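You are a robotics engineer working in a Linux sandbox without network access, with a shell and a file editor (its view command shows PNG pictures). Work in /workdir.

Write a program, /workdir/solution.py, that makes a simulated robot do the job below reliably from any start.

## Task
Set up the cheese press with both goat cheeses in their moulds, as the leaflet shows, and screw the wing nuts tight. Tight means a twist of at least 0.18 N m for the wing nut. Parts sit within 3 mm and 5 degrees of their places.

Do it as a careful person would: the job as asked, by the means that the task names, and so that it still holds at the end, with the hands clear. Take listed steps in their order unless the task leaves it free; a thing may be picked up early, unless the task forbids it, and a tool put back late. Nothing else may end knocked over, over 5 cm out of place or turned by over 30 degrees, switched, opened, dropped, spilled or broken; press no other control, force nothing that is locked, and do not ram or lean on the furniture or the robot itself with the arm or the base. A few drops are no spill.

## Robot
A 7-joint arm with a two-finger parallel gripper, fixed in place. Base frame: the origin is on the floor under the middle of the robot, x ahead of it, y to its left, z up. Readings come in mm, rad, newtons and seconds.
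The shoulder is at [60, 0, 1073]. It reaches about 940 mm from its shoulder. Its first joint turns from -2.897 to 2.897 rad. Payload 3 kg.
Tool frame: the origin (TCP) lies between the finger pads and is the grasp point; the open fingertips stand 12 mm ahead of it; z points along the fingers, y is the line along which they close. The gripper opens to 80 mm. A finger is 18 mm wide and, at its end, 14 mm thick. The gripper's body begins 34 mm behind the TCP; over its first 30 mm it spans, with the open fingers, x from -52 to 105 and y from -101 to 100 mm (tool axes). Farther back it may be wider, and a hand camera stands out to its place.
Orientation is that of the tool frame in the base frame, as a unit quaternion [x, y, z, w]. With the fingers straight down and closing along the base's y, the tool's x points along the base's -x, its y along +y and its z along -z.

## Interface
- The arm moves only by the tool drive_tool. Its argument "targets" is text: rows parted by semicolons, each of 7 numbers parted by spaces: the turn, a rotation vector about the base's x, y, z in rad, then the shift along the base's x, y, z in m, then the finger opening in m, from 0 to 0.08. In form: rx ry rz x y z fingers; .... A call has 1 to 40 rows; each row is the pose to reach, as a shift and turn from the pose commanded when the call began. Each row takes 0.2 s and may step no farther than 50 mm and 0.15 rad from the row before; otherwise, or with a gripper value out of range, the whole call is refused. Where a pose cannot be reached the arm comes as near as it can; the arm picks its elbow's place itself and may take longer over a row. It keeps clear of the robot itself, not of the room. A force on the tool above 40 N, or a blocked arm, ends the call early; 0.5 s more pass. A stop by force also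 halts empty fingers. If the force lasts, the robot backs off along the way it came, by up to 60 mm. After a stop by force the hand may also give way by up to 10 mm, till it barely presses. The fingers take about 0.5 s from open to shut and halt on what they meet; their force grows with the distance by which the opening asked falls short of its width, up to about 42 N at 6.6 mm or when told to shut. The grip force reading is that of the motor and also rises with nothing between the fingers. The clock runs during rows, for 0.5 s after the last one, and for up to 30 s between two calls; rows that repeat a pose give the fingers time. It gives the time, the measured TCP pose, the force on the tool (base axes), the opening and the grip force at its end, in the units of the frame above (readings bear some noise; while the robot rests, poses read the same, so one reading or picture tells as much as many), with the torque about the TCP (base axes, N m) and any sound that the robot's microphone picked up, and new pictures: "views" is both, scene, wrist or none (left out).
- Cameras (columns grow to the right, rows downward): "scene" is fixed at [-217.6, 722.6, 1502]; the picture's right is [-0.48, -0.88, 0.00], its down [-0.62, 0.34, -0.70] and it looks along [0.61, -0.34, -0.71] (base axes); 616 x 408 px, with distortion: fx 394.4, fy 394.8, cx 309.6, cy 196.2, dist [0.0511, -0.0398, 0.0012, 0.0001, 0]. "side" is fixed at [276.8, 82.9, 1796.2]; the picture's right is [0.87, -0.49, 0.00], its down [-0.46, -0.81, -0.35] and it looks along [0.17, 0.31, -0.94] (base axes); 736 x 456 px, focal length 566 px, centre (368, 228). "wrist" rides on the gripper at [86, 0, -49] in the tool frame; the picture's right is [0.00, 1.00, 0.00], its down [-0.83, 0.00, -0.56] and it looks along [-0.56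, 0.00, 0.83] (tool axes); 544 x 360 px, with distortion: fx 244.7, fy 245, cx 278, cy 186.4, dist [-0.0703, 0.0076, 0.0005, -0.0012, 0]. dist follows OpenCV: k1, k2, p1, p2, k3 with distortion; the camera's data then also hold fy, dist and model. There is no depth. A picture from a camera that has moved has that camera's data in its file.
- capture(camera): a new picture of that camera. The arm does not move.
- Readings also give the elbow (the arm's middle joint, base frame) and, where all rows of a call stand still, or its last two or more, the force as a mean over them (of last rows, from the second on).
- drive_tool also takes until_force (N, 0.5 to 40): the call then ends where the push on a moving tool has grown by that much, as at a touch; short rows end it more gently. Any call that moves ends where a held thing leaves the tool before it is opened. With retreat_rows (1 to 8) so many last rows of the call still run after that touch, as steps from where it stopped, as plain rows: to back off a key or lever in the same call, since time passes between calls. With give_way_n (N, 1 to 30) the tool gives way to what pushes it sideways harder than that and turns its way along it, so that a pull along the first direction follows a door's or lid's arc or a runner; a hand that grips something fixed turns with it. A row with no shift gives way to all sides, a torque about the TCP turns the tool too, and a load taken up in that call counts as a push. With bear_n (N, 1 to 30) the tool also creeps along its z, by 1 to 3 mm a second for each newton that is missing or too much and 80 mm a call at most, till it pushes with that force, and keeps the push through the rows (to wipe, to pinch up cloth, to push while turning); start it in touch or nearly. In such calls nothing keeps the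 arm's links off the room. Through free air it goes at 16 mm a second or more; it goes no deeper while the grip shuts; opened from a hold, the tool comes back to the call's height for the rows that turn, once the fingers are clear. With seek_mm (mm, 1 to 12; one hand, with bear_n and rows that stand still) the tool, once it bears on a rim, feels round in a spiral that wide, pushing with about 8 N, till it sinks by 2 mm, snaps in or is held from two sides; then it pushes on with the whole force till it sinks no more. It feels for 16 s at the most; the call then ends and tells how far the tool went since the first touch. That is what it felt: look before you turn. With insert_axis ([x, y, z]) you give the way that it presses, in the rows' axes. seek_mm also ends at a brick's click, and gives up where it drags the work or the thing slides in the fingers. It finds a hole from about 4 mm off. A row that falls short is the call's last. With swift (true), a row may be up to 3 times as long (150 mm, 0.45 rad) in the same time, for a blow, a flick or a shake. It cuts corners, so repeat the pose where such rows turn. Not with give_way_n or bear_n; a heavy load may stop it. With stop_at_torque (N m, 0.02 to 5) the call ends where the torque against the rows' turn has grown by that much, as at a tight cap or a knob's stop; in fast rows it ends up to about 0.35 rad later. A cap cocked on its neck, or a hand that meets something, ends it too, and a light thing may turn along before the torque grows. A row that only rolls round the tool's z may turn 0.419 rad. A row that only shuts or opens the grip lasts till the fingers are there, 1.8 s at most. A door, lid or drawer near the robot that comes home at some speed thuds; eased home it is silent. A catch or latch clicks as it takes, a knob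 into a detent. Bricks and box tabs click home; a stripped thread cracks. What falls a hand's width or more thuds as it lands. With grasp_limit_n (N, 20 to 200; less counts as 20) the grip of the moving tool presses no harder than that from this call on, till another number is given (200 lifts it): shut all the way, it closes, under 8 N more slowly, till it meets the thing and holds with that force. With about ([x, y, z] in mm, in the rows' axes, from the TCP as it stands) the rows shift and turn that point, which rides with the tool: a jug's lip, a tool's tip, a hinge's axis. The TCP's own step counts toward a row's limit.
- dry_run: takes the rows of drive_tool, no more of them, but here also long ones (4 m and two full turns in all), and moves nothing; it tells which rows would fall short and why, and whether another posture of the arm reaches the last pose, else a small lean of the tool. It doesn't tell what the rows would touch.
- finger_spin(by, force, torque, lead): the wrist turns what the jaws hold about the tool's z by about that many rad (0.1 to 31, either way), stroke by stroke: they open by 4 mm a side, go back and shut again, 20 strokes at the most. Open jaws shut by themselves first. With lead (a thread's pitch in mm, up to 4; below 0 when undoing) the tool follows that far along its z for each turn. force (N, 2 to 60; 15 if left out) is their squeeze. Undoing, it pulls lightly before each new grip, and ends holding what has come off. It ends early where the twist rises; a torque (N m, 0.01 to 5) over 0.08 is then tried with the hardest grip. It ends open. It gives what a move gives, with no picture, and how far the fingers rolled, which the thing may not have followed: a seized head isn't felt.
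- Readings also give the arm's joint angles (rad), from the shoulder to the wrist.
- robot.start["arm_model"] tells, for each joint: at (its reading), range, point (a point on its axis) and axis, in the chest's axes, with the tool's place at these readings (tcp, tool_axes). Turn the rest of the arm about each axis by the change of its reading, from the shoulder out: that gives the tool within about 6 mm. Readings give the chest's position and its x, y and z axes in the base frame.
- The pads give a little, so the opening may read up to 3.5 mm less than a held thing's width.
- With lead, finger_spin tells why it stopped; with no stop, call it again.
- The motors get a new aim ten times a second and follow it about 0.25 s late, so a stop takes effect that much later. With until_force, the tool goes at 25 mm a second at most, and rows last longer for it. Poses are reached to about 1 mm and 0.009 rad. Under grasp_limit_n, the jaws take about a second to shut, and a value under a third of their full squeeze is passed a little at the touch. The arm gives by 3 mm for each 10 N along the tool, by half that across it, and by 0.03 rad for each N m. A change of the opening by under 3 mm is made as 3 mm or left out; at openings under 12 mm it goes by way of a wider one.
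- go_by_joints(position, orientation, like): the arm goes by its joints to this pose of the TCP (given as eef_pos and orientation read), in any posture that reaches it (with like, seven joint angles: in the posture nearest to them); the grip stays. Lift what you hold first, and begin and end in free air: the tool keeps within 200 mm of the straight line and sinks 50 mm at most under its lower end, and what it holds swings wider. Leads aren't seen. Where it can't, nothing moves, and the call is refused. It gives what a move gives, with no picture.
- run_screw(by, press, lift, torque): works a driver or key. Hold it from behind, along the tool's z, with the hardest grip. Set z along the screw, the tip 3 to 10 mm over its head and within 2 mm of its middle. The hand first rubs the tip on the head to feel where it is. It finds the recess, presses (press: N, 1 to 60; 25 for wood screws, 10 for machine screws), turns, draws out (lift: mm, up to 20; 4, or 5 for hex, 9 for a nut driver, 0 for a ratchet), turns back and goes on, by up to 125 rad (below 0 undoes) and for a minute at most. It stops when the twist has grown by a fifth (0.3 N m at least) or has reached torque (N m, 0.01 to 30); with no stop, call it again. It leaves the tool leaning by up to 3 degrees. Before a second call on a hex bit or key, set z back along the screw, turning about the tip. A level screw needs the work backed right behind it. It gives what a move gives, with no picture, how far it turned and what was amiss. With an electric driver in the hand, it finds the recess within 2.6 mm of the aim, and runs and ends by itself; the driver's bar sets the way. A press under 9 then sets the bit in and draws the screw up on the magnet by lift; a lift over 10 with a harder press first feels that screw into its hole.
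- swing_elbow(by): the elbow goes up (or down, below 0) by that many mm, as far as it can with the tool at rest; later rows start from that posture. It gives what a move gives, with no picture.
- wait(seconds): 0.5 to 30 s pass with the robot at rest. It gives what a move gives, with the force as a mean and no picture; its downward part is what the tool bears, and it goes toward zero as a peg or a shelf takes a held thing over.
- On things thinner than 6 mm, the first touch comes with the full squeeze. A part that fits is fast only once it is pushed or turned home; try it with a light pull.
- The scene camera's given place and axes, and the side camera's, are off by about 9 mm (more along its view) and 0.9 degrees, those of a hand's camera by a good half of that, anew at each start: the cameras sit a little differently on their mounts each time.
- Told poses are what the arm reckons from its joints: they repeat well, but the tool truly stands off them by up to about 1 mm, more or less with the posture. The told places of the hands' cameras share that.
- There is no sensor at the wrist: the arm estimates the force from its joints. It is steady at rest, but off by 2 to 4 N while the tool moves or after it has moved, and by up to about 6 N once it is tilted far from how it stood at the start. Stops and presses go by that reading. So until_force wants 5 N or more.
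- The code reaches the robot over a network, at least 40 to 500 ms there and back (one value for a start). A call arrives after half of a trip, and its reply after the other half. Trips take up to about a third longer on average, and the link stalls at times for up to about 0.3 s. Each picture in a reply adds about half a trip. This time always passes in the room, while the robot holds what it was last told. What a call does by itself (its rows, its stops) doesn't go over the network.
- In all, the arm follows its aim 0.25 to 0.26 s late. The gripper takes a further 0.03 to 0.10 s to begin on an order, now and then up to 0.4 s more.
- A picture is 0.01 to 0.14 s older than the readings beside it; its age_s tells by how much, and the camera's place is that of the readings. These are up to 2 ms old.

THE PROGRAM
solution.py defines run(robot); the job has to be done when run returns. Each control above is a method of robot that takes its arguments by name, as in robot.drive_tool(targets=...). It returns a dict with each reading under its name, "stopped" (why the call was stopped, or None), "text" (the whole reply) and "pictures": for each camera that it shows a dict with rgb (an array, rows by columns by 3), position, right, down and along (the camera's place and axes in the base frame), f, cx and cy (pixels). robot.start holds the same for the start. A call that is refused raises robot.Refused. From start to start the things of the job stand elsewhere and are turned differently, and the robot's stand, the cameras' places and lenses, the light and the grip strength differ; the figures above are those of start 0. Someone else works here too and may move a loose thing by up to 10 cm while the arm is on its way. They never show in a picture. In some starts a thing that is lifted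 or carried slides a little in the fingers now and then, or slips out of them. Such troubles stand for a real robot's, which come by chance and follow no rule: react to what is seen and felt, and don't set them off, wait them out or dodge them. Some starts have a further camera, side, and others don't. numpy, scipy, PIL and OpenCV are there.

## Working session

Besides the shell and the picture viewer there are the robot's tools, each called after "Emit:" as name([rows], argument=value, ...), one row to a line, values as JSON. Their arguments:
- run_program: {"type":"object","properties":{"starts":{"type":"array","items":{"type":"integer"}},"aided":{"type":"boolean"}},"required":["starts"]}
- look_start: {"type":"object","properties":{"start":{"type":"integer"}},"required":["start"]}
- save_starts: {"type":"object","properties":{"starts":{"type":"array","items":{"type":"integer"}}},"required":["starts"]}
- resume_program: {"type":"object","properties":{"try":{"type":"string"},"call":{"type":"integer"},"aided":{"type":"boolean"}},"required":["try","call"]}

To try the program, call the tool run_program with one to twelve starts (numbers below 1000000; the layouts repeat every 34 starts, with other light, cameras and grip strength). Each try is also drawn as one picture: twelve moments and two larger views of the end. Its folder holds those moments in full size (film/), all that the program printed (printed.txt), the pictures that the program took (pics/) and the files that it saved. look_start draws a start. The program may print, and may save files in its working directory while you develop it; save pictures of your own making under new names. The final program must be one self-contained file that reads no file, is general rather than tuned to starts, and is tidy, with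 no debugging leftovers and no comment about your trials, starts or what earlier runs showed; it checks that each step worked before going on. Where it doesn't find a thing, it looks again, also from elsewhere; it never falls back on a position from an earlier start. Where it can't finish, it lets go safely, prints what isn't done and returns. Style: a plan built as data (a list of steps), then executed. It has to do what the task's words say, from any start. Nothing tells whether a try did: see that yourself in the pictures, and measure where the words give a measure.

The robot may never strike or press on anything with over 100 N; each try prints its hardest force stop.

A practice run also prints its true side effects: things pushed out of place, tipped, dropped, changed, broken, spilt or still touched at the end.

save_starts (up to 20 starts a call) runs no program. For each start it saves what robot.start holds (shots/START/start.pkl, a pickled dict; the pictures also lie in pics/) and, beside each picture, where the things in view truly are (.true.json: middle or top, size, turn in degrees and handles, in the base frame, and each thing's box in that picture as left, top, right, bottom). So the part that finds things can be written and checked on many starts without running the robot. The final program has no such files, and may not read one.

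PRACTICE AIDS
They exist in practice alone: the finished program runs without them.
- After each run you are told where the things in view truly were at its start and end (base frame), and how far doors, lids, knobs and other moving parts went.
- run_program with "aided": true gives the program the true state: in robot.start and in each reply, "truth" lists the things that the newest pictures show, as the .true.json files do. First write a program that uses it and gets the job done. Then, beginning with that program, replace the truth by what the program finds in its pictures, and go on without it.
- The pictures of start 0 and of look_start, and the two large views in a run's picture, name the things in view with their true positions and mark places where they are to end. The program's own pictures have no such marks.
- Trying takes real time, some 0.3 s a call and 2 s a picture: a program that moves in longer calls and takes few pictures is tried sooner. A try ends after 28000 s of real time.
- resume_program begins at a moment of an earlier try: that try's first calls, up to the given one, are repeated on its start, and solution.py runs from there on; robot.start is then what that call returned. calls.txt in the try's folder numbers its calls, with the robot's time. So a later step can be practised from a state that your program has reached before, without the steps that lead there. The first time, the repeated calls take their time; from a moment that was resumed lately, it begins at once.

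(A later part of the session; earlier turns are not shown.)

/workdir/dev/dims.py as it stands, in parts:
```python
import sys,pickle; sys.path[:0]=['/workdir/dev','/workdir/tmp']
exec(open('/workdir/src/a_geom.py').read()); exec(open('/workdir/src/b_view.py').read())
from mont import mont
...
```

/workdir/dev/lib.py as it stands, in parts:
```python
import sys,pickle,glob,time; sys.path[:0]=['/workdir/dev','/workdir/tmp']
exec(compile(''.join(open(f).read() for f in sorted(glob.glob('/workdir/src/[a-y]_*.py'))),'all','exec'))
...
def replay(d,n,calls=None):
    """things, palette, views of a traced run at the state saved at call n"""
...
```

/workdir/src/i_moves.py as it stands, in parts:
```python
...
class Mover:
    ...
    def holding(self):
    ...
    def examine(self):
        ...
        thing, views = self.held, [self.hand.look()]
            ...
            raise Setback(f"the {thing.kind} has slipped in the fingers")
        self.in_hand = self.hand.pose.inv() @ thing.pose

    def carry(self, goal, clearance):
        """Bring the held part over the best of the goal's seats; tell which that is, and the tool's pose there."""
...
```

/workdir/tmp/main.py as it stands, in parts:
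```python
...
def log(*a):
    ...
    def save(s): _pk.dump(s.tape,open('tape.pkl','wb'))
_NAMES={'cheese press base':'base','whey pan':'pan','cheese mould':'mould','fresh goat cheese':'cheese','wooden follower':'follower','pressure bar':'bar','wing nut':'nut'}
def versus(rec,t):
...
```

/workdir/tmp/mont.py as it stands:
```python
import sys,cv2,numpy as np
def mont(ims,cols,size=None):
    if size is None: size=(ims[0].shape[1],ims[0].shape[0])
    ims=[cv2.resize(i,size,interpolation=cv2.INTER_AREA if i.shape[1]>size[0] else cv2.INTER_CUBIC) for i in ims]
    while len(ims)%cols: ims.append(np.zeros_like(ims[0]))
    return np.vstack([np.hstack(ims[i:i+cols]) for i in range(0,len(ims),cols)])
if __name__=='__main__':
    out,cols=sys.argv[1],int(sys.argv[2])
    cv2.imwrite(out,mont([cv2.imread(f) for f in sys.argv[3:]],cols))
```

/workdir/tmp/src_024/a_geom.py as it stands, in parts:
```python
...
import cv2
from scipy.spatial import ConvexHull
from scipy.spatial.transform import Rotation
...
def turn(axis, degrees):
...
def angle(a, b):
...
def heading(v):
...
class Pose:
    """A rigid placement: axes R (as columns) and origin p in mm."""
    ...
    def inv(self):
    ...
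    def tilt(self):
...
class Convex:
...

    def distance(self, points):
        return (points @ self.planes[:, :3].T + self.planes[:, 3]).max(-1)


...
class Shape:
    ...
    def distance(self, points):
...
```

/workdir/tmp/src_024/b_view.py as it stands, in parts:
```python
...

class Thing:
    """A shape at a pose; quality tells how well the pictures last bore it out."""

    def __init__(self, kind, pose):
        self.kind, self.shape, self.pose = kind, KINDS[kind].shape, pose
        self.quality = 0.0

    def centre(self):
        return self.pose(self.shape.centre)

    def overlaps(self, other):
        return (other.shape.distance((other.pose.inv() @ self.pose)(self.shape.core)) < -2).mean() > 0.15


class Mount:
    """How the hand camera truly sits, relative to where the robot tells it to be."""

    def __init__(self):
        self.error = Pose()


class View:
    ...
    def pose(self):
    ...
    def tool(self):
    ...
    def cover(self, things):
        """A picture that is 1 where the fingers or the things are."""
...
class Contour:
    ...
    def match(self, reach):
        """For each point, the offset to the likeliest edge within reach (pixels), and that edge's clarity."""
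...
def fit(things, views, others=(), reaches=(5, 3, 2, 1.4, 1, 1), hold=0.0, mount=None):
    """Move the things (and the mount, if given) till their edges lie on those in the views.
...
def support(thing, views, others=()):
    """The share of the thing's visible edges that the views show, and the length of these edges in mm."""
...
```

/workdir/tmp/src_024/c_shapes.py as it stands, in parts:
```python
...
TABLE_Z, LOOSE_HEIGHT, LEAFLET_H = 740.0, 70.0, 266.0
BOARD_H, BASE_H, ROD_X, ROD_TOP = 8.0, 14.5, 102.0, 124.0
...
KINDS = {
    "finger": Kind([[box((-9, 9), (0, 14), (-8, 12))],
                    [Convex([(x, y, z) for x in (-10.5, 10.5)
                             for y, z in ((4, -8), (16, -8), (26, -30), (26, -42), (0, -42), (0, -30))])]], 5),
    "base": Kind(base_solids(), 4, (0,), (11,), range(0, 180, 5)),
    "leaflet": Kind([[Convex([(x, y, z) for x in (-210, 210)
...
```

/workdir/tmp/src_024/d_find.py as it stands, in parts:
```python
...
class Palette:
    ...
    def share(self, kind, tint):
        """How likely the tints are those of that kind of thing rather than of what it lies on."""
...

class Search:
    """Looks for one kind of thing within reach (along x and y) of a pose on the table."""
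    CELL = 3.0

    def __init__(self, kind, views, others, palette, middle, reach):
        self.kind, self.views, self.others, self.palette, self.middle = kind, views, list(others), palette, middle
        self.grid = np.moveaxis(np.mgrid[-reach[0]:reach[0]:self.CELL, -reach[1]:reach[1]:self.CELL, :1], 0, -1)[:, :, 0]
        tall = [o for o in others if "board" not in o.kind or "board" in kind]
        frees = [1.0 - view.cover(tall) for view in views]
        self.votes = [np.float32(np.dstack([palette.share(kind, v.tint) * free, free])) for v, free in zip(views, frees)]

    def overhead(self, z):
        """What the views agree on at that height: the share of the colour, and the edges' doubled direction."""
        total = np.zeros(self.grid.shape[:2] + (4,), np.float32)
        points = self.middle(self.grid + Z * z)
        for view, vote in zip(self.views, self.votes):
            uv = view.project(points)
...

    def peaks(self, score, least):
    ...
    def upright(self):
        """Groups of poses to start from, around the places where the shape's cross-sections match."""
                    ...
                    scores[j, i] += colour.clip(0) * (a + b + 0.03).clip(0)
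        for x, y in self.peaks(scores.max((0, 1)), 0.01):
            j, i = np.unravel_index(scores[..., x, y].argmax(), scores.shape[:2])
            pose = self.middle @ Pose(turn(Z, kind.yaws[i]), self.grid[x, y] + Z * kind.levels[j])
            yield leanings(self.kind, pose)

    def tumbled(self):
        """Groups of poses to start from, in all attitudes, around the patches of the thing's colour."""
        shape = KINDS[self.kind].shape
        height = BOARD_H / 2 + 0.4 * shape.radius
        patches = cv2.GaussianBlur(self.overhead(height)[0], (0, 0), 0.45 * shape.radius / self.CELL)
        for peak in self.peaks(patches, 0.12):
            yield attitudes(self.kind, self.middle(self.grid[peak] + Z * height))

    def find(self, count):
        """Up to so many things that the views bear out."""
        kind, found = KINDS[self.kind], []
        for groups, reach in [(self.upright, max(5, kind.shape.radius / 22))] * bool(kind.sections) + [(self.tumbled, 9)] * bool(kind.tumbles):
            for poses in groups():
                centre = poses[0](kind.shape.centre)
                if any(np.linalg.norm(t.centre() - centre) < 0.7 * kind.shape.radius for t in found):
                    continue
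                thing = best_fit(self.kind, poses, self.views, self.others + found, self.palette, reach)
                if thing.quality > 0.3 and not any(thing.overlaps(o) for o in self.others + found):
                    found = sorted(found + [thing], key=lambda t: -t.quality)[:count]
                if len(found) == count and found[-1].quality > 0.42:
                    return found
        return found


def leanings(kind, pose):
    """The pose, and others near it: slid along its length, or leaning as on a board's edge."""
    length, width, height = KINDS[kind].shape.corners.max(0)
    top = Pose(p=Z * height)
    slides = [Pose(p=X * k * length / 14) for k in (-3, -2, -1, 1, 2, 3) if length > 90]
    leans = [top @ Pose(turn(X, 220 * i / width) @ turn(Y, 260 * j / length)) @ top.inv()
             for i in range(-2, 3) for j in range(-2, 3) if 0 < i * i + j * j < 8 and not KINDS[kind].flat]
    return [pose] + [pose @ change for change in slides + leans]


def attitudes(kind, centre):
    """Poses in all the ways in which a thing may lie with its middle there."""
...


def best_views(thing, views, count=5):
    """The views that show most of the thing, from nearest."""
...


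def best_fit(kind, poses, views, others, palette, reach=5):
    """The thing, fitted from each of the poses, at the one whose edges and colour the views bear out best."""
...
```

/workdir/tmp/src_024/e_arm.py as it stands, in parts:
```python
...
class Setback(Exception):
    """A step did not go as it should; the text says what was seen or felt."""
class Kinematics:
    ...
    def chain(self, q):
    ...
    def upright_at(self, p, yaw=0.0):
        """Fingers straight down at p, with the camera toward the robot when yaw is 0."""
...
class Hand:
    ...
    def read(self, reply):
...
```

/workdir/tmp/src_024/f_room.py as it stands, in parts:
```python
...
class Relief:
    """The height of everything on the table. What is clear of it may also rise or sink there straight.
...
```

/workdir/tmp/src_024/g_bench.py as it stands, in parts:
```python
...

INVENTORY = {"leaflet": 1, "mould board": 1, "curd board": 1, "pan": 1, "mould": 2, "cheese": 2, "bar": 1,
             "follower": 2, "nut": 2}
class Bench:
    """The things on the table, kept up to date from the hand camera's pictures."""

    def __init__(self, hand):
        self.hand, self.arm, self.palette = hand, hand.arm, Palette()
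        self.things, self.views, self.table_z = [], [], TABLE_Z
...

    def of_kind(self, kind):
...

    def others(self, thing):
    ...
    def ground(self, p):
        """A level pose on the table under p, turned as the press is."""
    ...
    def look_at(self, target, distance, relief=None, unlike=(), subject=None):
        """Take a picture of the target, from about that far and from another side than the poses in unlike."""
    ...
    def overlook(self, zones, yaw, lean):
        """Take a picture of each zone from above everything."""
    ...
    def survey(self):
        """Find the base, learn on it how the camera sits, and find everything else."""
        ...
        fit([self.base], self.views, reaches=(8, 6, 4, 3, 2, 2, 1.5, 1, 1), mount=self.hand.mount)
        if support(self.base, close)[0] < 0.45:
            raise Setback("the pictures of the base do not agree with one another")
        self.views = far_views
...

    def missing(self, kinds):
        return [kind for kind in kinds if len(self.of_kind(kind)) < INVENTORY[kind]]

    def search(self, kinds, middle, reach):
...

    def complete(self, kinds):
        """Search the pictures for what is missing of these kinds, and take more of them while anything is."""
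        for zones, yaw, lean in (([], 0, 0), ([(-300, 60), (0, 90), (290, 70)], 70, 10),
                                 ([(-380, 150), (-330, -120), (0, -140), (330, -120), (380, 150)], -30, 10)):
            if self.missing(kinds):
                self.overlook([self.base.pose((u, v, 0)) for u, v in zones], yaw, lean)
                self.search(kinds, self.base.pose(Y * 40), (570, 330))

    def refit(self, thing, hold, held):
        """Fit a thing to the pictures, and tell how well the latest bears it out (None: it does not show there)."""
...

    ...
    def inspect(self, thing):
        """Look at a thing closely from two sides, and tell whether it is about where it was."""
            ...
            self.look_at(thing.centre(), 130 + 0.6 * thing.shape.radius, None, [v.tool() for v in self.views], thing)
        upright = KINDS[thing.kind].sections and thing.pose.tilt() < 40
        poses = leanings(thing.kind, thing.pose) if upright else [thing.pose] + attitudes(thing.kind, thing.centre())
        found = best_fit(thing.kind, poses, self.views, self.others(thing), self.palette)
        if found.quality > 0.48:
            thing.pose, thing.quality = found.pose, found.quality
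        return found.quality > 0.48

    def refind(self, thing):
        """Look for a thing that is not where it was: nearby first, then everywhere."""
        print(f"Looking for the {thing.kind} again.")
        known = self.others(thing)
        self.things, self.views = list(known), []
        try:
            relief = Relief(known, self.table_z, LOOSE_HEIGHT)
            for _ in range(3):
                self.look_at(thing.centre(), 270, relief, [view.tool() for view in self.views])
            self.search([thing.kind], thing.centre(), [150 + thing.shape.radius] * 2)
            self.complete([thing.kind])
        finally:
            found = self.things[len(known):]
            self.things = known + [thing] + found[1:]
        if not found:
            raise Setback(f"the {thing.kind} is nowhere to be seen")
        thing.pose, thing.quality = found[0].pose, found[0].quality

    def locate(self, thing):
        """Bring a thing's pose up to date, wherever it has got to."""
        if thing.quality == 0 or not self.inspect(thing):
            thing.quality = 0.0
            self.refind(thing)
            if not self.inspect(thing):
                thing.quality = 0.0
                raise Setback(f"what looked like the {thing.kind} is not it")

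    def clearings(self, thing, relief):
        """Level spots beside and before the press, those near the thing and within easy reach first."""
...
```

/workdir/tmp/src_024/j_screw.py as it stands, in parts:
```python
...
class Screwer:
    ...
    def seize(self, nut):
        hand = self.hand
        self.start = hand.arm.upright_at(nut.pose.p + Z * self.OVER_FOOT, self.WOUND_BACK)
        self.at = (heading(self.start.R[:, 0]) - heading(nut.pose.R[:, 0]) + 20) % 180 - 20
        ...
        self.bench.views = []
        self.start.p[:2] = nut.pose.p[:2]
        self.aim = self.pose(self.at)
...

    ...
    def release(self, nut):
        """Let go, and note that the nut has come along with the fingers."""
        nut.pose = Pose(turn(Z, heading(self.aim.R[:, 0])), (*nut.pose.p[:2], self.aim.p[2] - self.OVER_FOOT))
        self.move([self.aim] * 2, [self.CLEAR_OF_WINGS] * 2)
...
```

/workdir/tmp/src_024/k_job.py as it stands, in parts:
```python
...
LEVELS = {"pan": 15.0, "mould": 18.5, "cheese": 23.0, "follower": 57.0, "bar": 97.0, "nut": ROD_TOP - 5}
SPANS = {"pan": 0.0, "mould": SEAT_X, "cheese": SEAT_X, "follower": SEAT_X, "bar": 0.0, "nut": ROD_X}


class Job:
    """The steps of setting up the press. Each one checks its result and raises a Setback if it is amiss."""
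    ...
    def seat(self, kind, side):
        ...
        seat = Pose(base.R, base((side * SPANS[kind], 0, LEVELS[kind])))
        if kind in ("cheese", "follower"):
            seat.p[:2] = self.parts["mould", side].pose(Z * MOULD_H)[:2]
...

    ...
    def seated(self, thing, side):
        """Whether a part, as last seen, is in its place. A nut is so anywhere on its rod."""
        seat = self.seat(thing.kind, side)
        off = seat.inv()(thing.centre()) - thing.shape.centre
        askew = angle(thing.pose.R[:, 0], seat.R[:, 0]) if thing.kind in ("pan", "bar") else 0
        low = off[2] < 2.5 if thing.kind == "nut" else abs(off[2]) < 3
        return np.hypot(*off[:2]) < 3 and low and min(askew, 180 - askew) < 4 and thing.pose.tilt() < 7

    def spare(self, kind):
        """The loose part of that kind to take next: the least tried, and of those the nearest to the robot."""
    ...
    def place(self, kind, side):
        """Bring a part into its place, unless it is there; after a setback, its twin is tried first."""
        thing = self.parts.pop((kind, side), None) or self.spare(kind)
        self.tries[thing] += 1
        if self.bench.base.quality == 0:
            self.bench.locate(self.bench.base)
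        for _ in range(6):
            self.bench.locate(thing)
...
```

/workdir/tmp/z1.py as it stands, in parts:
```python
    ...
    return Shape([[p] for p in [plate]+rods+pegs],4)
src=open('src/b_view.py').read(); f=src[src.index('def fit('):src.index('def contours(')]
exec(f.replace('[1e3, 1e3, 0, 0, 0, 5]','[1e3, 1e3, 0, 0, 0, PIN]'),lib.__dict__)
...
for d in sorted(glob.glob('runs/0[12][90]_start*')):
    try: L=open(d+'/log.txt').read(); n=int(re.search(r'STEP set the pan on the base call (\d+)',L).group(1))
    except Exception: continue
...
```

```bash
cd /workdir && cat > tmp/f1.py <<'E'
import sys; sys.path.insert(0,'/workdir/dev')
from lib import *
th,P,V,T=replay('024_start10',11); views=list(V.values())[:7]
base=th[0]; mid=Pose(turn(Z,heading(base.pose.R[:,0])),base.pose(Y*40))
S=Search('pan',views,th[:4],P,mid,(570,330))
for poses in S.upright():
    t=best_fit('pan',poses,views,th[:4],P); print(poses[0].p.round(),round(heading(poses[0].R[:,0])),'->',t.centre().round(1),round(t.pose.tilt()),round(t.quality,2),round(P.match(t,views,th[:4]),2),[t.overlaps(o) for o in th[:4]])
    break
bv=best_views(Thing('pan',poses[0]),views)
for p in poses:
    t=Thing('pan',p); fit([t],bv,th[:4],(5,3.75,3.5)); a=support(t,bv,th[:4]); fit([t],bv,th[:4],(3.5,3,2,1.4,1,1)); print('%.2f %.0f'%a,'%.2f %.0f'%support(t,bv,th[:4]),t.centre().round(1),round(t.pose.tilt()))
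E
python3 tmp/f1.py
```

```text
[523. 256. 748.] -68 -> [522.6 257.3 755.1] 1 0.67 0.91 [np.False_, np.False_, np.False_, np.False_]
0.66 8543 0.67 8254 [522.7 257.2 755.2] 1
0.60 7732 0.61 7717 [520.9 255.2 754.4] 6
0.59 7763 0.62 8048 [521.5 255.4 755.3] 3
0.58 7925 0.63 8039 [520.6 255.4 755.5] 4
0.59 8282 0.63 8533 [522.7 256.9 755.7] 2
0.62 8566 0.67 8480 [523.  257.1 755.4] 1
0.62 8126 0.63 7988 [521.3 255.3 754.9] 2
0.61 8083 0.63 8000 [520.8 255.4 755.1] 3
0.55 8108 0.63 8008 [520.7 255.4 755.5] 4
0.60 8426 0.63 8552 [523.  256.9 755.3] 2
0.62 8806 0.67 8486 [523.  256.9 755.3] 1
0.64 8303 0.67 8165 [522.6 257.3 755.1] 1
0.57 8255 0.64 8334 [522.7 257.3 754.9] 3
0.59 8550 0.62 8232 [523.1 257.2 754.1] 2
0.61 8695 0.67 8500 [522.9 256.8 755.1] 1
0.64 8456 0.67 8191 [522.6 257.2 755.1] 1
0.62 8447 0.67 8180 [522.6 257.2 755. ] 1
0.58 8530 0.65 8338 [522.8 257.2 755. ] 2
0.55 8834 0.57 8736 [522.9 256.5 755.7] 7
0.57 8689 0.65 8365 [522.9 257.1 755.1] 3
0.59 8575 0.65 8302 [522.8 257.2 755. ] 2
```

```bash
cd /workdir && cat >> dev/lib.py <<'E'
class Tape:
    """replays a traced run's replies"""
    class Refused(Exception): pass
    def __init__(s,d): s.T=pickle.load(open(f'/workdir/runs/{d}/tape.pkl','rb')); s.start=s.T[0][2]; s.n=0
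    def __getattr__(s,name):
        def call(**k):
            s.n+=1; assert s.T[s.n][0]==name,(s.n,name); return s.T[s.n][2]
        return call
E
cat > tmp/f1.py <<'E'
import sys; sys.path.insert(0,'/workdir/dev')
import lib
from lib import *
bf=lib.best_fit
def b2(kind,poses,views,others,palette,reach=5):
    t=bf(kind,poses,views,others,palette,reach)
    if kind in('pan','mould board'): print(kind,len(views),poses[0].p.round(),'->',t.centre().round(1),round(t.pose.tilt()),round(t.quality,2),[o.kind for o in others if t.overlaps(o)])
    return t
lib.best_fit=b2
job=Job(Tape('024_start10')); job.survey()
for t in job.bench.things: print(t.kind,t.centre().round(1),round(t.quality,2))
E
python3 tmp/f1.py
```

```text
mould board 7 [640. 255. 740.] -> [641.1 254.6 748. ] 0 0.53 []
pan 7 [523. 259. 740.] -> [520.6 258.7 751.9] 3 0.66 ['mould board']
pan 7 [680. 284. 748.] -> [679.7 286.6 758. ] 14 0.33 []
pan 7 [543. 315. 748.] -> [542.2 318.8 751.5] 4 0.41 ['mould board']
pan 7 [680. 208. 748.] -> [681.6 208.4 758.5] 10 0.2 ['pan']
pan 7 [463. 273. 748.] -> [464.9 275.2 756.7] 4 0.32 []
base [596.4 -25.9 802. ] 0.82
leaflet [862.7  -3.5 873.1] 0.84
mould board [641.1 254.6 748. ] 0.53
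curd board [ 631.2 -285.3  743.9] 0.83
pan [679.7 286.6 758. ] 0.33
mould [498.7 289.5 766.8] 0.49
mould [541.7 209.9 763.6] 0.4
cheese [ 556.2 -240.8  764.2] 0.93
cheese [ 703.5 -232.5  764.6] 0.92
bar [736.4 254.9 762.2] 0.85
follower [ 627.4 -224.4  768.1] 0.82
follower [ 639.5 -330.7  768. ] 0.81
nut [ 509.7 -392.9  749.7] 0.75
nut [ 710.1 -337.2  757.5] 0.71
```

```bash
cd /workdir && sed -n '/STEP put a cheese into the left/,/STEP put a follower on the left/p' runs/024_start4/log.txt | grep -v '#\|REFIT\|EXAM\|STEP free' | cut -c1-150; echo; grep -B12 -A8 "closed to 0" runs/024_start16/log.txt | sed 's/q3.*q7 [-0-9.]*//' | cut -c1-150; for n in 13 14 15; do grep -A12 "INSPECT.*False" runs/024_start$n/log.txt | grep "INSPECT\|REFOUND" | cut -c1-150; done
```

```text
 489 STEP put a cheese into the left mould call 82
 498 INSPECT cheese True q0.97 [569.3 -484.4 764.9] d[0.9 0.0 -0.2] r[-0.5 0.4 6.2] tilt 0 roll -0 err[0.3 0.6 -0.1] tilt 0.5/0
 502 CHOOSE cheese final w46 o60 c1.0  lean 0
 529 SETBACK the hand was stopped on its way (stopped in row 3: the held thing left the tool; the commanded pose is now the measured one)
 531 STEP put a cheese into the left mould call 94
 542 INSPECT cheese True q0.85 [734.5 -512.2 764.5] d[0.4 0.1 -0.4] r[0.7 0.2 14.8] tilt 1 roll -1 err[-0.5 0.8 -0.5] tilt 1.1/0
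 544 CHOOSE cheese final w46 o60 c2.2  lean 19
 581 LETGO gap 33.5 lean 20
 596 INSPECT cheese True q0.74 [602.7 -144.2 779.2] d[5.2 5.0 -0.3] r[10.4 -9.8 9.0] tilt 16 roll 13 err[-0.3 0.8 -0.8] tilt 16.2/0
 596 SEATED cheese -1 False q0.74 [-1.5 1.7 -0.9] tilt 16.2
 597 NOCHOICE cheese
 597 SETBACK the cheese lies where the fingers can't take it
 600 STEP put a cheese into the left mould call 111
 619 INSPECT cheese True q0.75 [602.2 -144.6 779.3] d[-2.7 -2.3 -0.4] r[-6.5 7.5 -1.3] tilt 6 roll 6 err[-0.8 0.4 -0.7] tilt 6.4/0
 619 SEATED cheese -1 True q0.75 [-1.1 1.2 -0.7] tilt 6.4
 619 STEP put a cheese into the right mould call 115
 641 REFOUND cheese q0.94 [569.4 -485.7 765.1] tilt 1 roll -1
 652 INSPECT cheese True q0.96 [569.7 -486.0 764.6] d[0.2 -0.4 -0.4] r[-0.4 0.3 -6.3] tilt 0 roll -0 err[-0.3 1.0 -0.4] tilt 0.4/0
 656 CHOOSE cheese final w46 o60 c1.0  lean 0
 689 LETGO gap 33.5 lean 2
 696 SEATED cheese 1 True q0.90 [-1.2 -1.2 1.1] tilt 2.1
 696 STEP put a follower on the left cheese call 131

 751 #133 drive 4 {'views': 'wrist'} t438 [645.1 -355.9 828.8] F[-0.5 0.1 0.1] M0.02 w80.0 g0.0  
 756 #134 drive 13 {'views': 'wrist'} t442 [662.5 -369.9 823.7] F[-0.8 -0.4 0.7] M0.23 w80.0 g0.1  
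 758 INSPECT nut True q0.84 [644.3 -353.9 757.1] d[1.9 -0.6 -0.2] r[-0.9 0.6 -2.2] tilt 91 roll 19 err[0.3 -0.9 0.1] tilt 90.5/90
 761 CHOOSE nut final w45 o65 c6.0  lean 0
 771 #135 drive 32 {'views': 'wrist'} t454 [644.4 -354.1 791.7] F[0.2 -1.1 1.1] M0.22 w65.0 g0.2  
 772 #136 swing  {'by': 200} t455 [645.2 -353.2 792.4] F[0.3 -0.2 0.8] M0.16 w65.0 g0.1  
 773 #137 swing  {'by': 200} t457 [644.5 -354.3 792.6] F[1.2 0.4 -0.4] M0.12 w65.0 g0.0  
 775 REFIT nut q0.86 d[-0.2 -0.1 -0.1] r[0.9 -1.2 0.1] err[0.0 -1.0 0.1] tilt 90.3/90
 777 #139 drive 5 {'until_force': 8} t460 [644.0 -353.3 762.7] F[0.4 0.2 1.7] M0.10 w65.0 g0.0  
 780 #140 drive 14 {'until_force': 6} t463 [643.7 -353.2 761.2] F[0.7 0.7 2.1] M0.08 w65.0 g0.0  stopped in row 10: the force on the tool changed by a
 782 #141 drive 2  t464 [645.0 -353.7 761.9] F[0.7 0.3 2.4] M0.05 w65.0 g0.1  
 785 #142 drive 2 {'grasp_limit_n': 200} t466 [645.1 -353.7 762.2] F[0.6 0.6 1.3] M0.03 w0.0 g19.6  stopped in row 2: the held thing left the tool; th
 785 SETBACK the fingers closed to 0 mm on the nut, not to 45 mm
 785 STEP free the hand call 142
 787 #143 drive 2  t468 [645.1 -353.7 762.3] F[0.6 0.6 1.4] M0.03 w30.0 g0.0  
 788 #144 drive 6  t470 [644.6 -353.8 822.5] F[0.9 -0.7 -0.2] M0.10 w30.0 g0.1  
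 788 STEP set a wing nut on the left rod call 144
 793 #145 drive 6 {'views': 'wrist'} t473 [694.9 -413.4 822.6] F[0.2 2.6 -1.4] M-0.20 w79.6 g0.0  
 798 #146 drive 23 {'views': 'wrist'} t479 [720.3 -432.1 828.9] F[0.4 0.3 0.2] M0.16 w79.6 g0.0  
 801 INSPECT nut True q0.81 [714.4 -428.8 757.2] d[-2.0 2.2 -0.4] r[-15.5 -14.6 -1.4] tilt 90 roll -18 err[-0.6 -0.8 0.2] tilt 89.8/90
 805 CHOOSE nut final w45 o65 c4.8  lean 5
 706 INSPECT nut False q0.64 [763.1 -249.9 750.3] d[0.0 0.0 0.0] r[0.0 0.0 0.0] tilt 18 roll -2 err[-12.9 94.1 -1.7] tilt 17.7/0
 731 REFOUND nut q0.80 [776.1 -343.4 752.2] tilt 1 roll -1
 387 INSPECT cheese False q0.93 [555.8 -290.4 764.4] d[0.0 0.0 0.0] r[0.0 0.0 0.0] tilt 0 roll -0 err[-12.2 84.6 -0.6] tilt 0.4/0
 409 REFOUND cheese q0.96 [568.0 -374.8 764.4] tilt 0 roll 0
 419 INSPECT cheese True q0.97 [568.2 -374.7 764.2] d[0.1 0.1 -0.2] r[-0.1 0.1 -13.8] tilt 0 roll 0 err[0.2 0.3 -0.8] tilt 0.3/0
 673 INSPECT nut False q0.78 [661.2 318.7 757.2] d[0.0 0.0 0.0] r[0.0 0.0 0.0] tilt 90 roll -1 err[16.2 -9.3 5.2] tilt 90.5/0
 698 REFOUND nut q0.72 [645.3 328.0 751.6] tilt 0 roll -0
 712 INSPECT nut True q0.79 [645.4 328.4 751.8] d[0.4 0.2 0.2] r[-0.7 -1.3 1.2] tilt 1 roll -0 err[0.4 0.4 -0.2] tilt 1.2/0
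```

```bash
cd /workdir && for n in 7 14 18 21; do echo == $n; grep -v '#' runs/024_start$n/log.txt | grep -A4 "SETBACK" | grep "SETBACK\|REFOUND" | cut -c1-110; done; echo; grep -h "INSPECT.*True" runs/024*/log.txt | awk '{k=$3; q=substr($5,2); n[k]++; if(q<0.62) low[k]=low[k]" "q} END{for(k in n) print k,n[k],low[k]}'; grep -h "INSPECT.*True" runs/024*/log.txt | python3 -c "
import sys,re
for l in sys.stdin:
    m=re.search(r'err\[(.*?)\] tilt ([0-9.]+)/(\d+)',l); e=[abs(float(x)) for x in m.group(1).split()]
    if max(e)>2.2 or abs(float(m.group(2))-int(m.group(3)))>7: print(l[5:150].strip())"
```

```text
== 7
 674 SETBACK the hand was stopped on its way (stopped in row 6: the held thing left the tool; the commanded po
 697 REFOUND nut q0.75 [803.3 -311.0 748.8] tilt 92 roll 19
== 14
 634 SETBACK the hand was stopped on its way (stopped in row 8: the held thing left the tool; the commanded po
 661 REFOUND bar q0.89 [741.5 215.9 762.0] tilt 0 roll -0
== 18
 345 SETBACK the hand was stopped on its way (stopped in row 5: the held thing left the tool; the commanded po
 559 SETBACK the cheese did not come up with the hand
 579 REFOUND cheese q0.95 [591.7 -171.8 764.5] tilt 1 roll -1
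 725 SETBACK the hand was stopped on its way (stopped in row 21: the held thing left the tool; the commanded p
 742 REFOUND follower q0.88 [611.0 -6.1 769.1] tilt 32 roll 3
 956 SETBACK the nut did not come up with the hand
== 21
 358 SETBACK the hand was stopped on its way (stopped in row 10: the held thing left the tool; the commanded p
 374 REFOUND mould q0.88 [618.5 113.7 774.4] tilt 0 roll -0
 405 SETBACK the hand was stopped on its way (stopped in row 15: the held thing left the tool; the commanded p
 419 REFOUND mould q0.86 [653.4 -106.5 766.8] tilt 0 roll -0
 448 SETBACK the hand was stopped on its way (stopped in row 4: the held thing left the tool; the commanded po
 463 REFOUND mould q0.89 [650.3 -106.3 766.9] tilt 0 roll -0
 877 SETBACK the nut did not come up with the hand
 894 REFOUND nut q0.79 [686.6 -524.7 756.5] tilt 91 roll 16

pan 11  0.60
nut 99 
cheese 26 
mould 28 
follower 23 
bar 13 
INSPECT pan True q0.60 [519.3 231.4 754.5] d[0.6 -0.6 -0.1] r[-3.2 2.9 0.7] tilt 2 roll -1 err[1.3 0.4 -2.5] tilt 2.0/0
INSPECT cheese True q0.74 [602.7 -144.2 779.2] d[5.2 5.0 -0.3] r[10.4 -9.8 9.0] tilt 16 roll 13 err[-0.3 0.8 -0.8] tilt 16.2/0
INSPECT nut True q0.62 [600.9 -289.7 869.6] d[2.1 0.4 -0.9] r[1.6 -9.3 -33.0] tilt 9 roll -5 err[-0.1 1.3 -0.4] tilt 9.3/0
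```

```bash
cd /workdir && cat > dev/ed.py <<'E'
def sub(p,a,b):
    p='/workdir/src/'+p; s=open(p).read(); assert s.count(a)==1,(p,a,s.count(a)); open(p,'w').write(s.replace(a,b))
def block(p,a,b,new):
    p='/workdir/src/'+p; s=open(p).read(); i=s.index(a); j=s.index(b,i) if b else len(s); open(p,'w').write(s[:i]+new+s[j:])
E
python3 - <<'E'
import sys; sys.path.insert(0,'dev')
from ed import *
sub('a_geom.py','from scipy.spatial import ConvexHull','from scipy import ndimage\nfrom scipy.spatial import ConvexHull')
p='b_view.py'
block(p,'class Thing:','class Mount:','''class Thing:
    """A shape at a pose; quality tells how well the pictures last bore it out, and is 0 once it has gone astray."""

    def __init__(self, kind, pose):
        self.kind, self.shape, self.pose = kind, KINDS[kind].shape, pose
        self.quality = 0.0

    def centre(self):
        return self.pose(self.shape.centre)

    def sure(self):
        return self.quality > 0.5

    def clashes(self, others):
        """Whether it would take up the room of one of the others. Boards are too thin to tell."""
        return any((other.shape.distance((other.pose.inv() @ self.pose)(self.shape.core)) < -2).mean() > 0.15
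                   for other in others if ("board" in other.kind) == ("board" in self.kind))


''')
p='d_find.py'
block(p,'class Search:','    def overhead(','''class Search:
    """Looks for one kind of thing within reach (along x and y) of a pose on the table.

    A wide search also looks on top of and among the other things, and for any attitude."""
    CELL = 3.0

    def __init__(self, kind, views, others, palette, middle, reach, wide=False):
        self.kind, self.views, self.others, self.palette, self.middle = kind, views, list(others), palette, middle
        self.grid = np.moveaxis(np.mgrid[-reach[0]:reach[0]:self.CELL, -reach[1]:reach[1]:self.CELL, :1], 0, -1)[:, :, 0]
        hiding = [o for o in others if (o.kind in (kind, "leaflet") if wide else "board" not in o.kind or "board" in kind)]
        frees = [1.0 - view.cover(hiding) for view in views]
        self.votes = [np.float32(np.dstack([palette.share(kind, v.tint) * free, free])) for v, free in zip(views, frees)]
        self.guesses = [self.anywhere] if wide else ([self.upright] * bool(KINDS[kind].sections)
                                                     + [self.tumbled] * bool(KINDS[kind].tumbles))

''')
block(p,'        for x, y in self.peaks(scores.max((0, 1)), 0.01):','def leanings(','''        for x, y in self.peaks(scores.max((0, 1)), 0.01):
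            j, i = np.unravel_index(scores[..., x, y].argmax(), scores.shape[:2])
            poses = [self.middle @ Pose(turn(Z, kind.yaws[i]), self.grid[x, y] + Z * level) for level in kind.levels]
            yield leanings(self.kind, poses.pop(j)) + poses, max(5, kind.shape.radius / 22)

    def tumbled(self):
        """Groups of poses to start from, as the thing may lie on level ground, around the patches of its colour."""
        shape = KINDS[self.kind].shape
        height = BOARD_H / 2 + 0.4 * shape.radius
        patches = cv2.GaussianBlur(self.overhead(height)[0], (0, 0), 0.45 * shape.radius / self.CELL)
        for peak in self.peaks(patches, 0.12):
            yield attitudes(self.kind, self.middle(self.grid[peak] + Z * height), KINDS[self.kind].tumbles), 9

    def anywhere(self):
        """Groups of poses to start from, in all attitudes, around the clouds of the thing's colour in space."""
        shape, heights = KINDS[self.kind].shape, np.arange(6.0, 140, 6)
        shares = ndimage.gaussian_filter(np.stack([self.overhead(z)[0] for z in heights], -1), (1, 1, 0.5))
        points = self.middle(self.grid[:, :, None] + Z * heights[:, None])
        lit = shares > max(0.2, 0.55 * shares.max())
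        for other in self.others:
            lit[lit] = other.shape.distance(other.pose.inv()(points[lit]), True) > 2
        clouds = ndimage.label(lit)[0]
        for label, _ in Counter(clouds[lit]).most_common(4):
            cloud = points[clouds == label]
            centre = np.average(cloud, 0, shares[clouds == label] ** 3)
            if KINDS[self.kind].tumbles:
                yield attitudes(self.kind, centre, range(0, 181, 30), range(0, 180, 45 if self.kind == "nut" else 180)), 9
            else:
                along = np.linalg.svd(cloud - centre, full_matrices=False)[2][0]
                R = turn(Z, heading(along)) @ turn(Y, angle(along, Z) - 90)
                yield leanings(self.kind, Pose(R, centre - R @ shape.centre)), 12

    def find(self, count):
        """Up to so many things that the views bear out."""
        shape, found = KINDS[self.kind].shape, []
        for poses, reach in chain(*(guess() for guess in self.guesses)):
            if all(np.linalg.norm(t.centre() - poses[0](shape.centre)) > 0.7 * shape.radius for t in found if t.sure()):
                thing = best_fit(self.kind, poses, self.views, self.others, self.palette, reach)
                if thing.quality > 0.3 and not thing.clashes(self.others):
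                    found = likeliest(found + [thing], {self.kind: count})
            if len(found) == count and found[-1].sure():
                break
        return found


def likeliest(things, counts):
    """The best borne out of the things: none in another's room, and no more of a kind than counts allows."""
    kept = []
    for thing in sorted(things, key=lambda t: -t.quality):
        if sum(t.kind == thing.kind for t in kept) < counts[thing.kind] and not thing.clashes(kept):
            kept.append(thing)
    return kept


''')
block(p,'def attitudes(','def best_views(','''def attitudes(kind, centre, tilts, rolls=(0,)):
    """Poses of a thing with its middle there, at these tilts and rolls and all headings."""
    turns = [turn(Z, yaw) @ turn(X, tilt) @ turn(Z, roll) for tilt in tilts
             for yaw, roll in (product(range(0, 360, 30), rolls) if tilt % 180 else product(range(0, 180, 30), [0]))]
    return [Pose(R, centre - R @ KINDS[kind].shape.centre) for R in turns]


''')
sub('a_geom.py','''    def distance(self, points):
        return np.min([body.distance(points) for body, *_ in self.solids], axis=0)
''','''    def distance(self, points, hollow=False):
        """About how far the points lie outside the shape, taken as solid or with its hollows."""
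        return np.min([np.max([body.distance(points)] + [-h.distance(points) for h in hollows if hollow], axis=0)
                       for body, *hollows in self.solids], axis=0)
''')
p='g_bench.py'
sub(p,'''        if support(self.base, close)[0] < 0.45:
''','''        self.base.quality = support(self.base, close)[0]
        if not self.base.sure():
''')
block(p,'    def missing(self','    def complete(','''    def missing(self, kind):
        return INVENTORY[kind] - sum(t.sure() for t in self.of_kind(kind))

    def search(self, kinds, middle, reach, wide=False):
        """Search the latest pictures for what is missing or doubtful of these kinds."""
        for kind in filter(self.missing, kinds):
            sure, doubtful = ([t for t in self.things if t.sure() == state] for state in (True, False))
            search = Search(kind, self.views[-9:], sure, self.palette, self.ground(middle), reach, wide)
            self.things = sure + likeliest(search.find(self.missing(kind)) + doubtful, {k: self.missing(k) for k in INVENTORY})

''')
sub(p,'            if self.missing(kinds):\n','            if any(map(self.missing, kinds)):\n')
sub(p,'INVENTORY = {"leaflet": 1,','INVENTORY = {"base": 1, "leaflet": 1,')
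sub(p,'''        upright = KINDS[thing.kind].sections and thing.pose.tilt() < 40
        poses = leanings(thing.kind, thing.pose) if upright else [thing.pose] + attitudes(thing.kind, thing.centre())
        found = best_fit(thing.kind, poses, self.views, self.others(thing), self.palette)
        if found.quality > 0.48:
            thing.pose, thing.quality = found.pose, found.quality
        return found.quality > 0.48
''','''        kind = KINDS[thing.kind]
        upright = kind.sections and (thing.pose.tilt() < 40 or not kind.tumbles)
        poses = leanings(thing.kind, thing.pose) if upright else [thing.pose] + attitudes(thing.kind, thing.centre(), kind.tumbles)
        found = best_fit(thing.kind, poses, self.views, self.others(thing), self.palette)
        if found.sure():
            thing.pose, thing.quality = found.pose, found.quality
        return found.sure()
''')
E
grep -n "overlaps\|quality" src/[g-z]*.py
```

```text
src/g_bench.py:104:        self.base.quality = support(self.base, close)[0]
src/g_bench.py:144:            thing.quality = 0.0
src/g_bench.py:157:            thing.pose, thing.quality = found.pose, found.quality
src/g_bench.py:176:        thing.pose, thing.quality = found[0].pose, found[0].quality
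src/g_bench.py:180:        if thing.quality == 0 or not self.inspect(thing):
src/g_bench.py:181:            thing.quality = 0.0
src/g_bench.py:184:                thing.quality = 0.0
src/i_moves.py:153:        thing.quality = support(thing, views)[0]
src/i_moves.py:155:            if thing.quality < 0.62:
src/i_moves.py:160:                if share > thing.quality + 0.05:
src/i_moves.py:161:                    thing.pose, thing.quality = trial.pose, share
src/i_moves.py:162:        if thing.quality < 0.4 or not self.holding():
src/i_moves.py:231:                thing.pose, thing.quality, self.held = hand.pose @ self.in_hand, 0.0, None
src/k_job.py:69:        if self.bench.base.quality == 0:
```

```bash
cd /workdir && python3 - <<'E'
import sys; sys.path.insert(0,'dev')
from ed import *
p='g_bench.py'
block(p,'    def complete(self','    def refit(','''    def complete(self, kinds):
        """Search the pictures for what is missing of these kinds, and take more of them while anything is."""
        for zones, yaw, lean, wide in self.SWEEPS:
            if any(map(self.missing, kinds)):
                self.overlook([self.base.pose((u, v, 0)) for u, v in zones], yaw, lean)
                self.search(kinds, self.base.pose(Y * 40), (570, 330), wide)

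''')
sub(p,'''    """The things on the table, kept up to date from the hand camera's pictures."""
''','''    """The things on the table, kept up to date from the hand camera's pictures."""
    SWEEPS = [([], 0, 0, False), ([(-300, 60), (0, 90), (290, 70)], 70, 10, False),
              ([(-380, 150), (-330, -120), (0, -140), (330, -120), (380, 150)], -30, 10, False), ([], 0, 0, True)]
''')
block(p,'    def refind(self','    def clearings(','''    def refind(self, thing):
        """Look for a thing that is not where it was: nearby first, then everywhere."""
        print(f"Looking for the {thing.kind} again.")
        self.things, self.views = self.others(thing), []
        twins = [t for t in self.of_kind(thing.kind) if t.sure()]
        try:
            relief = Relief(self.things, self.table_z, LOOSE_HEIGHT)
            for _ in range(3):
                self.look_at(thing.centre(), 270, relief, [view.tool() for view in self.views])
            for wide in (False, True):
                self.search([thing.kind], thing.centre(), [150 + thing.shape.radius] * 2, wide)
            self.complete([thing.kind])
        finally:
            found = [t for t in self.of_kind(thing.kind) if t.quality and t not in twins][:1]
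            self.things = [t for t in self.things if t not in found] + [thing]
        if not found:
            raise Setback(f"the {thing.kind} is nowhere to be seen")
        thing.pose = found[0].pose

    def locate(self, thing):
        """Bring a thing's pose up to date, wherever it has got to."""
        if not (thing.quality and self.inspect(thing)):
            thing.quality = 0.0
            self.refind(thing)
            if not self.inspect(thing):
                raise Setback(f"what looked like the {thing.kind} is not it")

''')
p='i_moves.py'
block(p,'        thing.quality = support(thing, views)[0]','        self.in_hand = self.hand.pose.inv() @ thing.pose\n\n    def carry','''        best = support(thing, views)[0]
        for x, z, pitch in np.ndindex(3, 4, 3):
            if best < 0.62:
                slid = self.hand.pose @ Pose(turn(Y, 12 * pitch - 12), (6 * x - 6, 0, 5 * z - 5)) @ self.hand.pose.inv()
                trial = Thing(thing.kind, slid @ expected)
                fit([trial], views, (), (5, 4, 3, 2, 1.4, 1, 1), hold=2)
                share = support(trial, views)[0]
                if share > best + 0.05:
                    thing.pose, best = trial.pose, share
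        if best < 0.4 or not self.holding():
            raise Setback(f"the {thing.kind} has slipped in the fingers")
''')
p='k_job.py'
sub(p,'''        return np.hypot(*off[:2]) < 3 and low and min(askew, 180 - askew) < 4 and thing.pose.tilt() < 7
''','''        level = thing.pose.tilt() < (25 if thing.kind in ("cheese", "nut") else 7)
        return np.hypot(*off[:2]) < 3 and low and level and min(askew, 180 - askew) < 4
''')
sub(p,'''        """Whether a part, as last seen, is in its place. A nut is so anywhere on its rod."""''','''        """Whether a part, as last seen, is in its place. A nut is so anywhere on its rod.

        The rod and the mould hold nut and cheese straighter than the pictures can tell."""''')
sub(p,'''        thing = self.parts.pop((kind, side), None) or self.spare(kind)
        self.tries[thing] += 1
        if self.bench.base.quality == 0:
            self.bench.locate(self.bench.base)
''','''        if not self.bench.base.sure():
            self.bench.locate(self.bench.base)
        if kind in FILLINGS and not (("mould", side) in self.parts and self.parts["mould", side].sure()):
            self.place("mould", side)
        thing = self.parts.pop((kind, side), None) or self.spare(kind)
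        self.tries[thing] += 1
''')
s=open('src/k_job.py').read().replace('if kind in ("cheese", "follower")','if kind in FILLINGS').replace('"nut": ROD_X}\n','"nut": ROD_X}\nFILLINGS = ("cheese", "follower")\n'); open('src/k_job.py','w').write(s)
p='j_screw.py'
sub(p,'self.start = hand.arm.upright_at(nut.pose.p + Z * self.OVER_FOOT, self.WOUND_BACK)','self.start = hand.arm.upright_at(nut.pose(Z * self.OVER_FOOT), self.WOUND_BACK)')
sub(p,'self.start.p[:2] = nut.pose.p[:2]','self.start.p[:2] = nut.pose(Z * 9)[:2]')
sub(p,'(*nut.pose.p[:2], self.aim.p[2] - self.OVER_FOOT))','self.aim.p - Z * self.OVER_FOOT)')
E
cat > tmp/f2.py <<'E'
# survey replay on tapes: search with the recorded far views, compare with truth
import sys; sys.path.insert(0,'/workdir/dev')
import lib,re,os
from lib import *
NM={'cheese press base':'base','whey pan':'pan','cheese mould':'mould','fresh goat cheese':'cheese','wooden follower':'follower','pressure bar':'bar','wing nut':'nut'}
for d in sys.argv[1:]:
    d=os.path.basename(d); L=open(f'runs/{d}/log.txt').read(); n=int(re.search(r'STEP set the pan on the base call (\d+)',L).group(1))
    th,P,V,T=replay(d,n); views=list(V.values())[:7]; truth=[x for r in T[1:9] for x in r[2].get('truth',[])]
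    b=Bench.__new__(Bench); b.palette,b.views,b.table_z,b.base=P,views,740.,th[0]; th[0].quality=.8; b.things=[th[0]]; t0=time.time()
    fit([th[0]],list(V.values()),reaches=(3,2,1.5,1,1),mount=views[0].mount)
    b.search(INVENTORY,b.base.pose(Y*40),(570,330)); out=[]
    for t in b.things[1:]:
        c=[np.linalg.norm(x['centre']-t.centre()) for x in truth if NM.get(x['name'])==t.kind]
        if t.quality<0.58 or (c and min(c)>3.5): out.append('%s q%.2f e%.1f'%(t.kind,t.quality,min(c) if c else 0))
    print(d,'%.0fs'%(time.time()-t0),[k for k in INVENTORY if b.missing(k)],out,flush=True)
E
export OMP_NUM_THREADS=1; (python3 tmp/f2.py runs/024_start* > tmp/c1.txt 2>&1 & python3 tmp/f2.py runs/019_start* runs/020_start* > tmp/c2.txt 2>&1; wait); cat tmp/c1.txt tmp/c2.txt
```

```text
024_start0 32s [] ['mould board q0.55 e0.0']
024_start10 38s [] ['mould board q0.53 e0.0']
024_start12 31s [] ['mould board q0.56 e0.0']
024_start13 37s [] ['mould board q0.51 e0.0']
024_start14 39s ['mould board'] ['mould board q0.49 e0.0']
024_start15 39s ['mould board'] ['mould board q0.48 e0.0']
024_start16 40s ['mould board'] ['mould board q0.49 e0.0']
024_start17 33s [] []
024_start18 40s [] ['mould board q0.54 e0.0']
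024_start21 34s [] ['pan q0.69 e3.8']
024_start4 36s [] ['mould board q0.51 e0.0', 'pan q0.61 e4.7', 'mould q0.83 e6.0', 'mould q0.76 e4.1']
024_start7 43s ['mould board'] ['mould board q0.44 e0.0']
019_start1 35s ['mould board'] ['mould board q0.50 e0.0']
019_start2 33s [] ['mould board q0.55 e0.0', 'pan q0.68 e3.7']
019_start3 36s [] ['mould board q0.55 e0.0']
019_start5 39s ['mould board'] ['mould board q0.49 e0.0']
020_start11 35s [] []
020_start19 40s ['mould board'] []
020_start20 37s [] ['pan q0.70 e7.9']
020_start29 33s [] []
020_start33 37s [] ['mould q0.80 e4.3', 'mould q0.79 e3.6', 'follower q0.70 e3.9']
020_start6 36s [] ['mould board q0.51 e0.0', 'pan q0.66 e6.0']
020_start8 44s ['nut'] ['pan q0.61 e3.7', 'nut q0.46 e13.3']
020_start9 34s [] ['mould board q0.52 e0.0', 'pan q0.60 e3.6', 'bar q0.55 e5.4']
```

```bash
cd /workdir; python3 - <<'E'
import sys; sys.path.insert(0,'dev')
from ed import *
block('g_bench.py','INVENTORY = {','\n\nclass Bench','''INVENTORY = {"base": 1, "leaflet": 1, "mould": 2, "cheese": 2, "pan": 1, "follower": 2, "bar": 1, "nut": 2,
             "mould board": 1, "curd board": 1}
''')
E
export OMP_NUM_THREADS=1; (python3 tmp/f2.py runs/024_start* > tmp/c1.txt 2>&1 & python3 tmp/f2.py runs/019_start* runs/020_start* > tmp/c2.txt 2>&1; wait); cat tmp/c1.txt tmp/c2.txt
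```

```text
024_start0 30s [] []
024_start10 36s [] []
024_start12 32s [] []
024_start13 36s [] []
024_start14 34s [] []
024_start15 30s [] []
024_start16 31s [] []
024_start17 34s [] []
024_start18 33s [] []
024_start21 28s [] []
024_start4 31s [] ['mould q0.83 e6.1', 'mould q0.76 e4.1']
024_start7 31s [] []
019_start1 32s [] []
019_start2 35s [] ['pan q0.67 e3.7']
019_start3 36s [] []
019_start5 32s [] []
020_start11 34s [] []
020_start19 33s [] []
020_start20 32s [] ['pan q0.69 e7.8']
020_start29 32s [] ['bar q0.80 e9.6']
020_start33 31s [] ['mould q0.80 e4.3', 'mould q0.79 e3.6', 'follower q0.70 e3.8']
020_start6 35s [] ['pan q0.63 e5.8']
020_start8 37s ['nut'] ['pan q0.61 e3.9', 'nut q0.46 e18.5']
020_start9 30s [] ['pan q0.58 e3.9', 'bar q0.56 e5.5']
```

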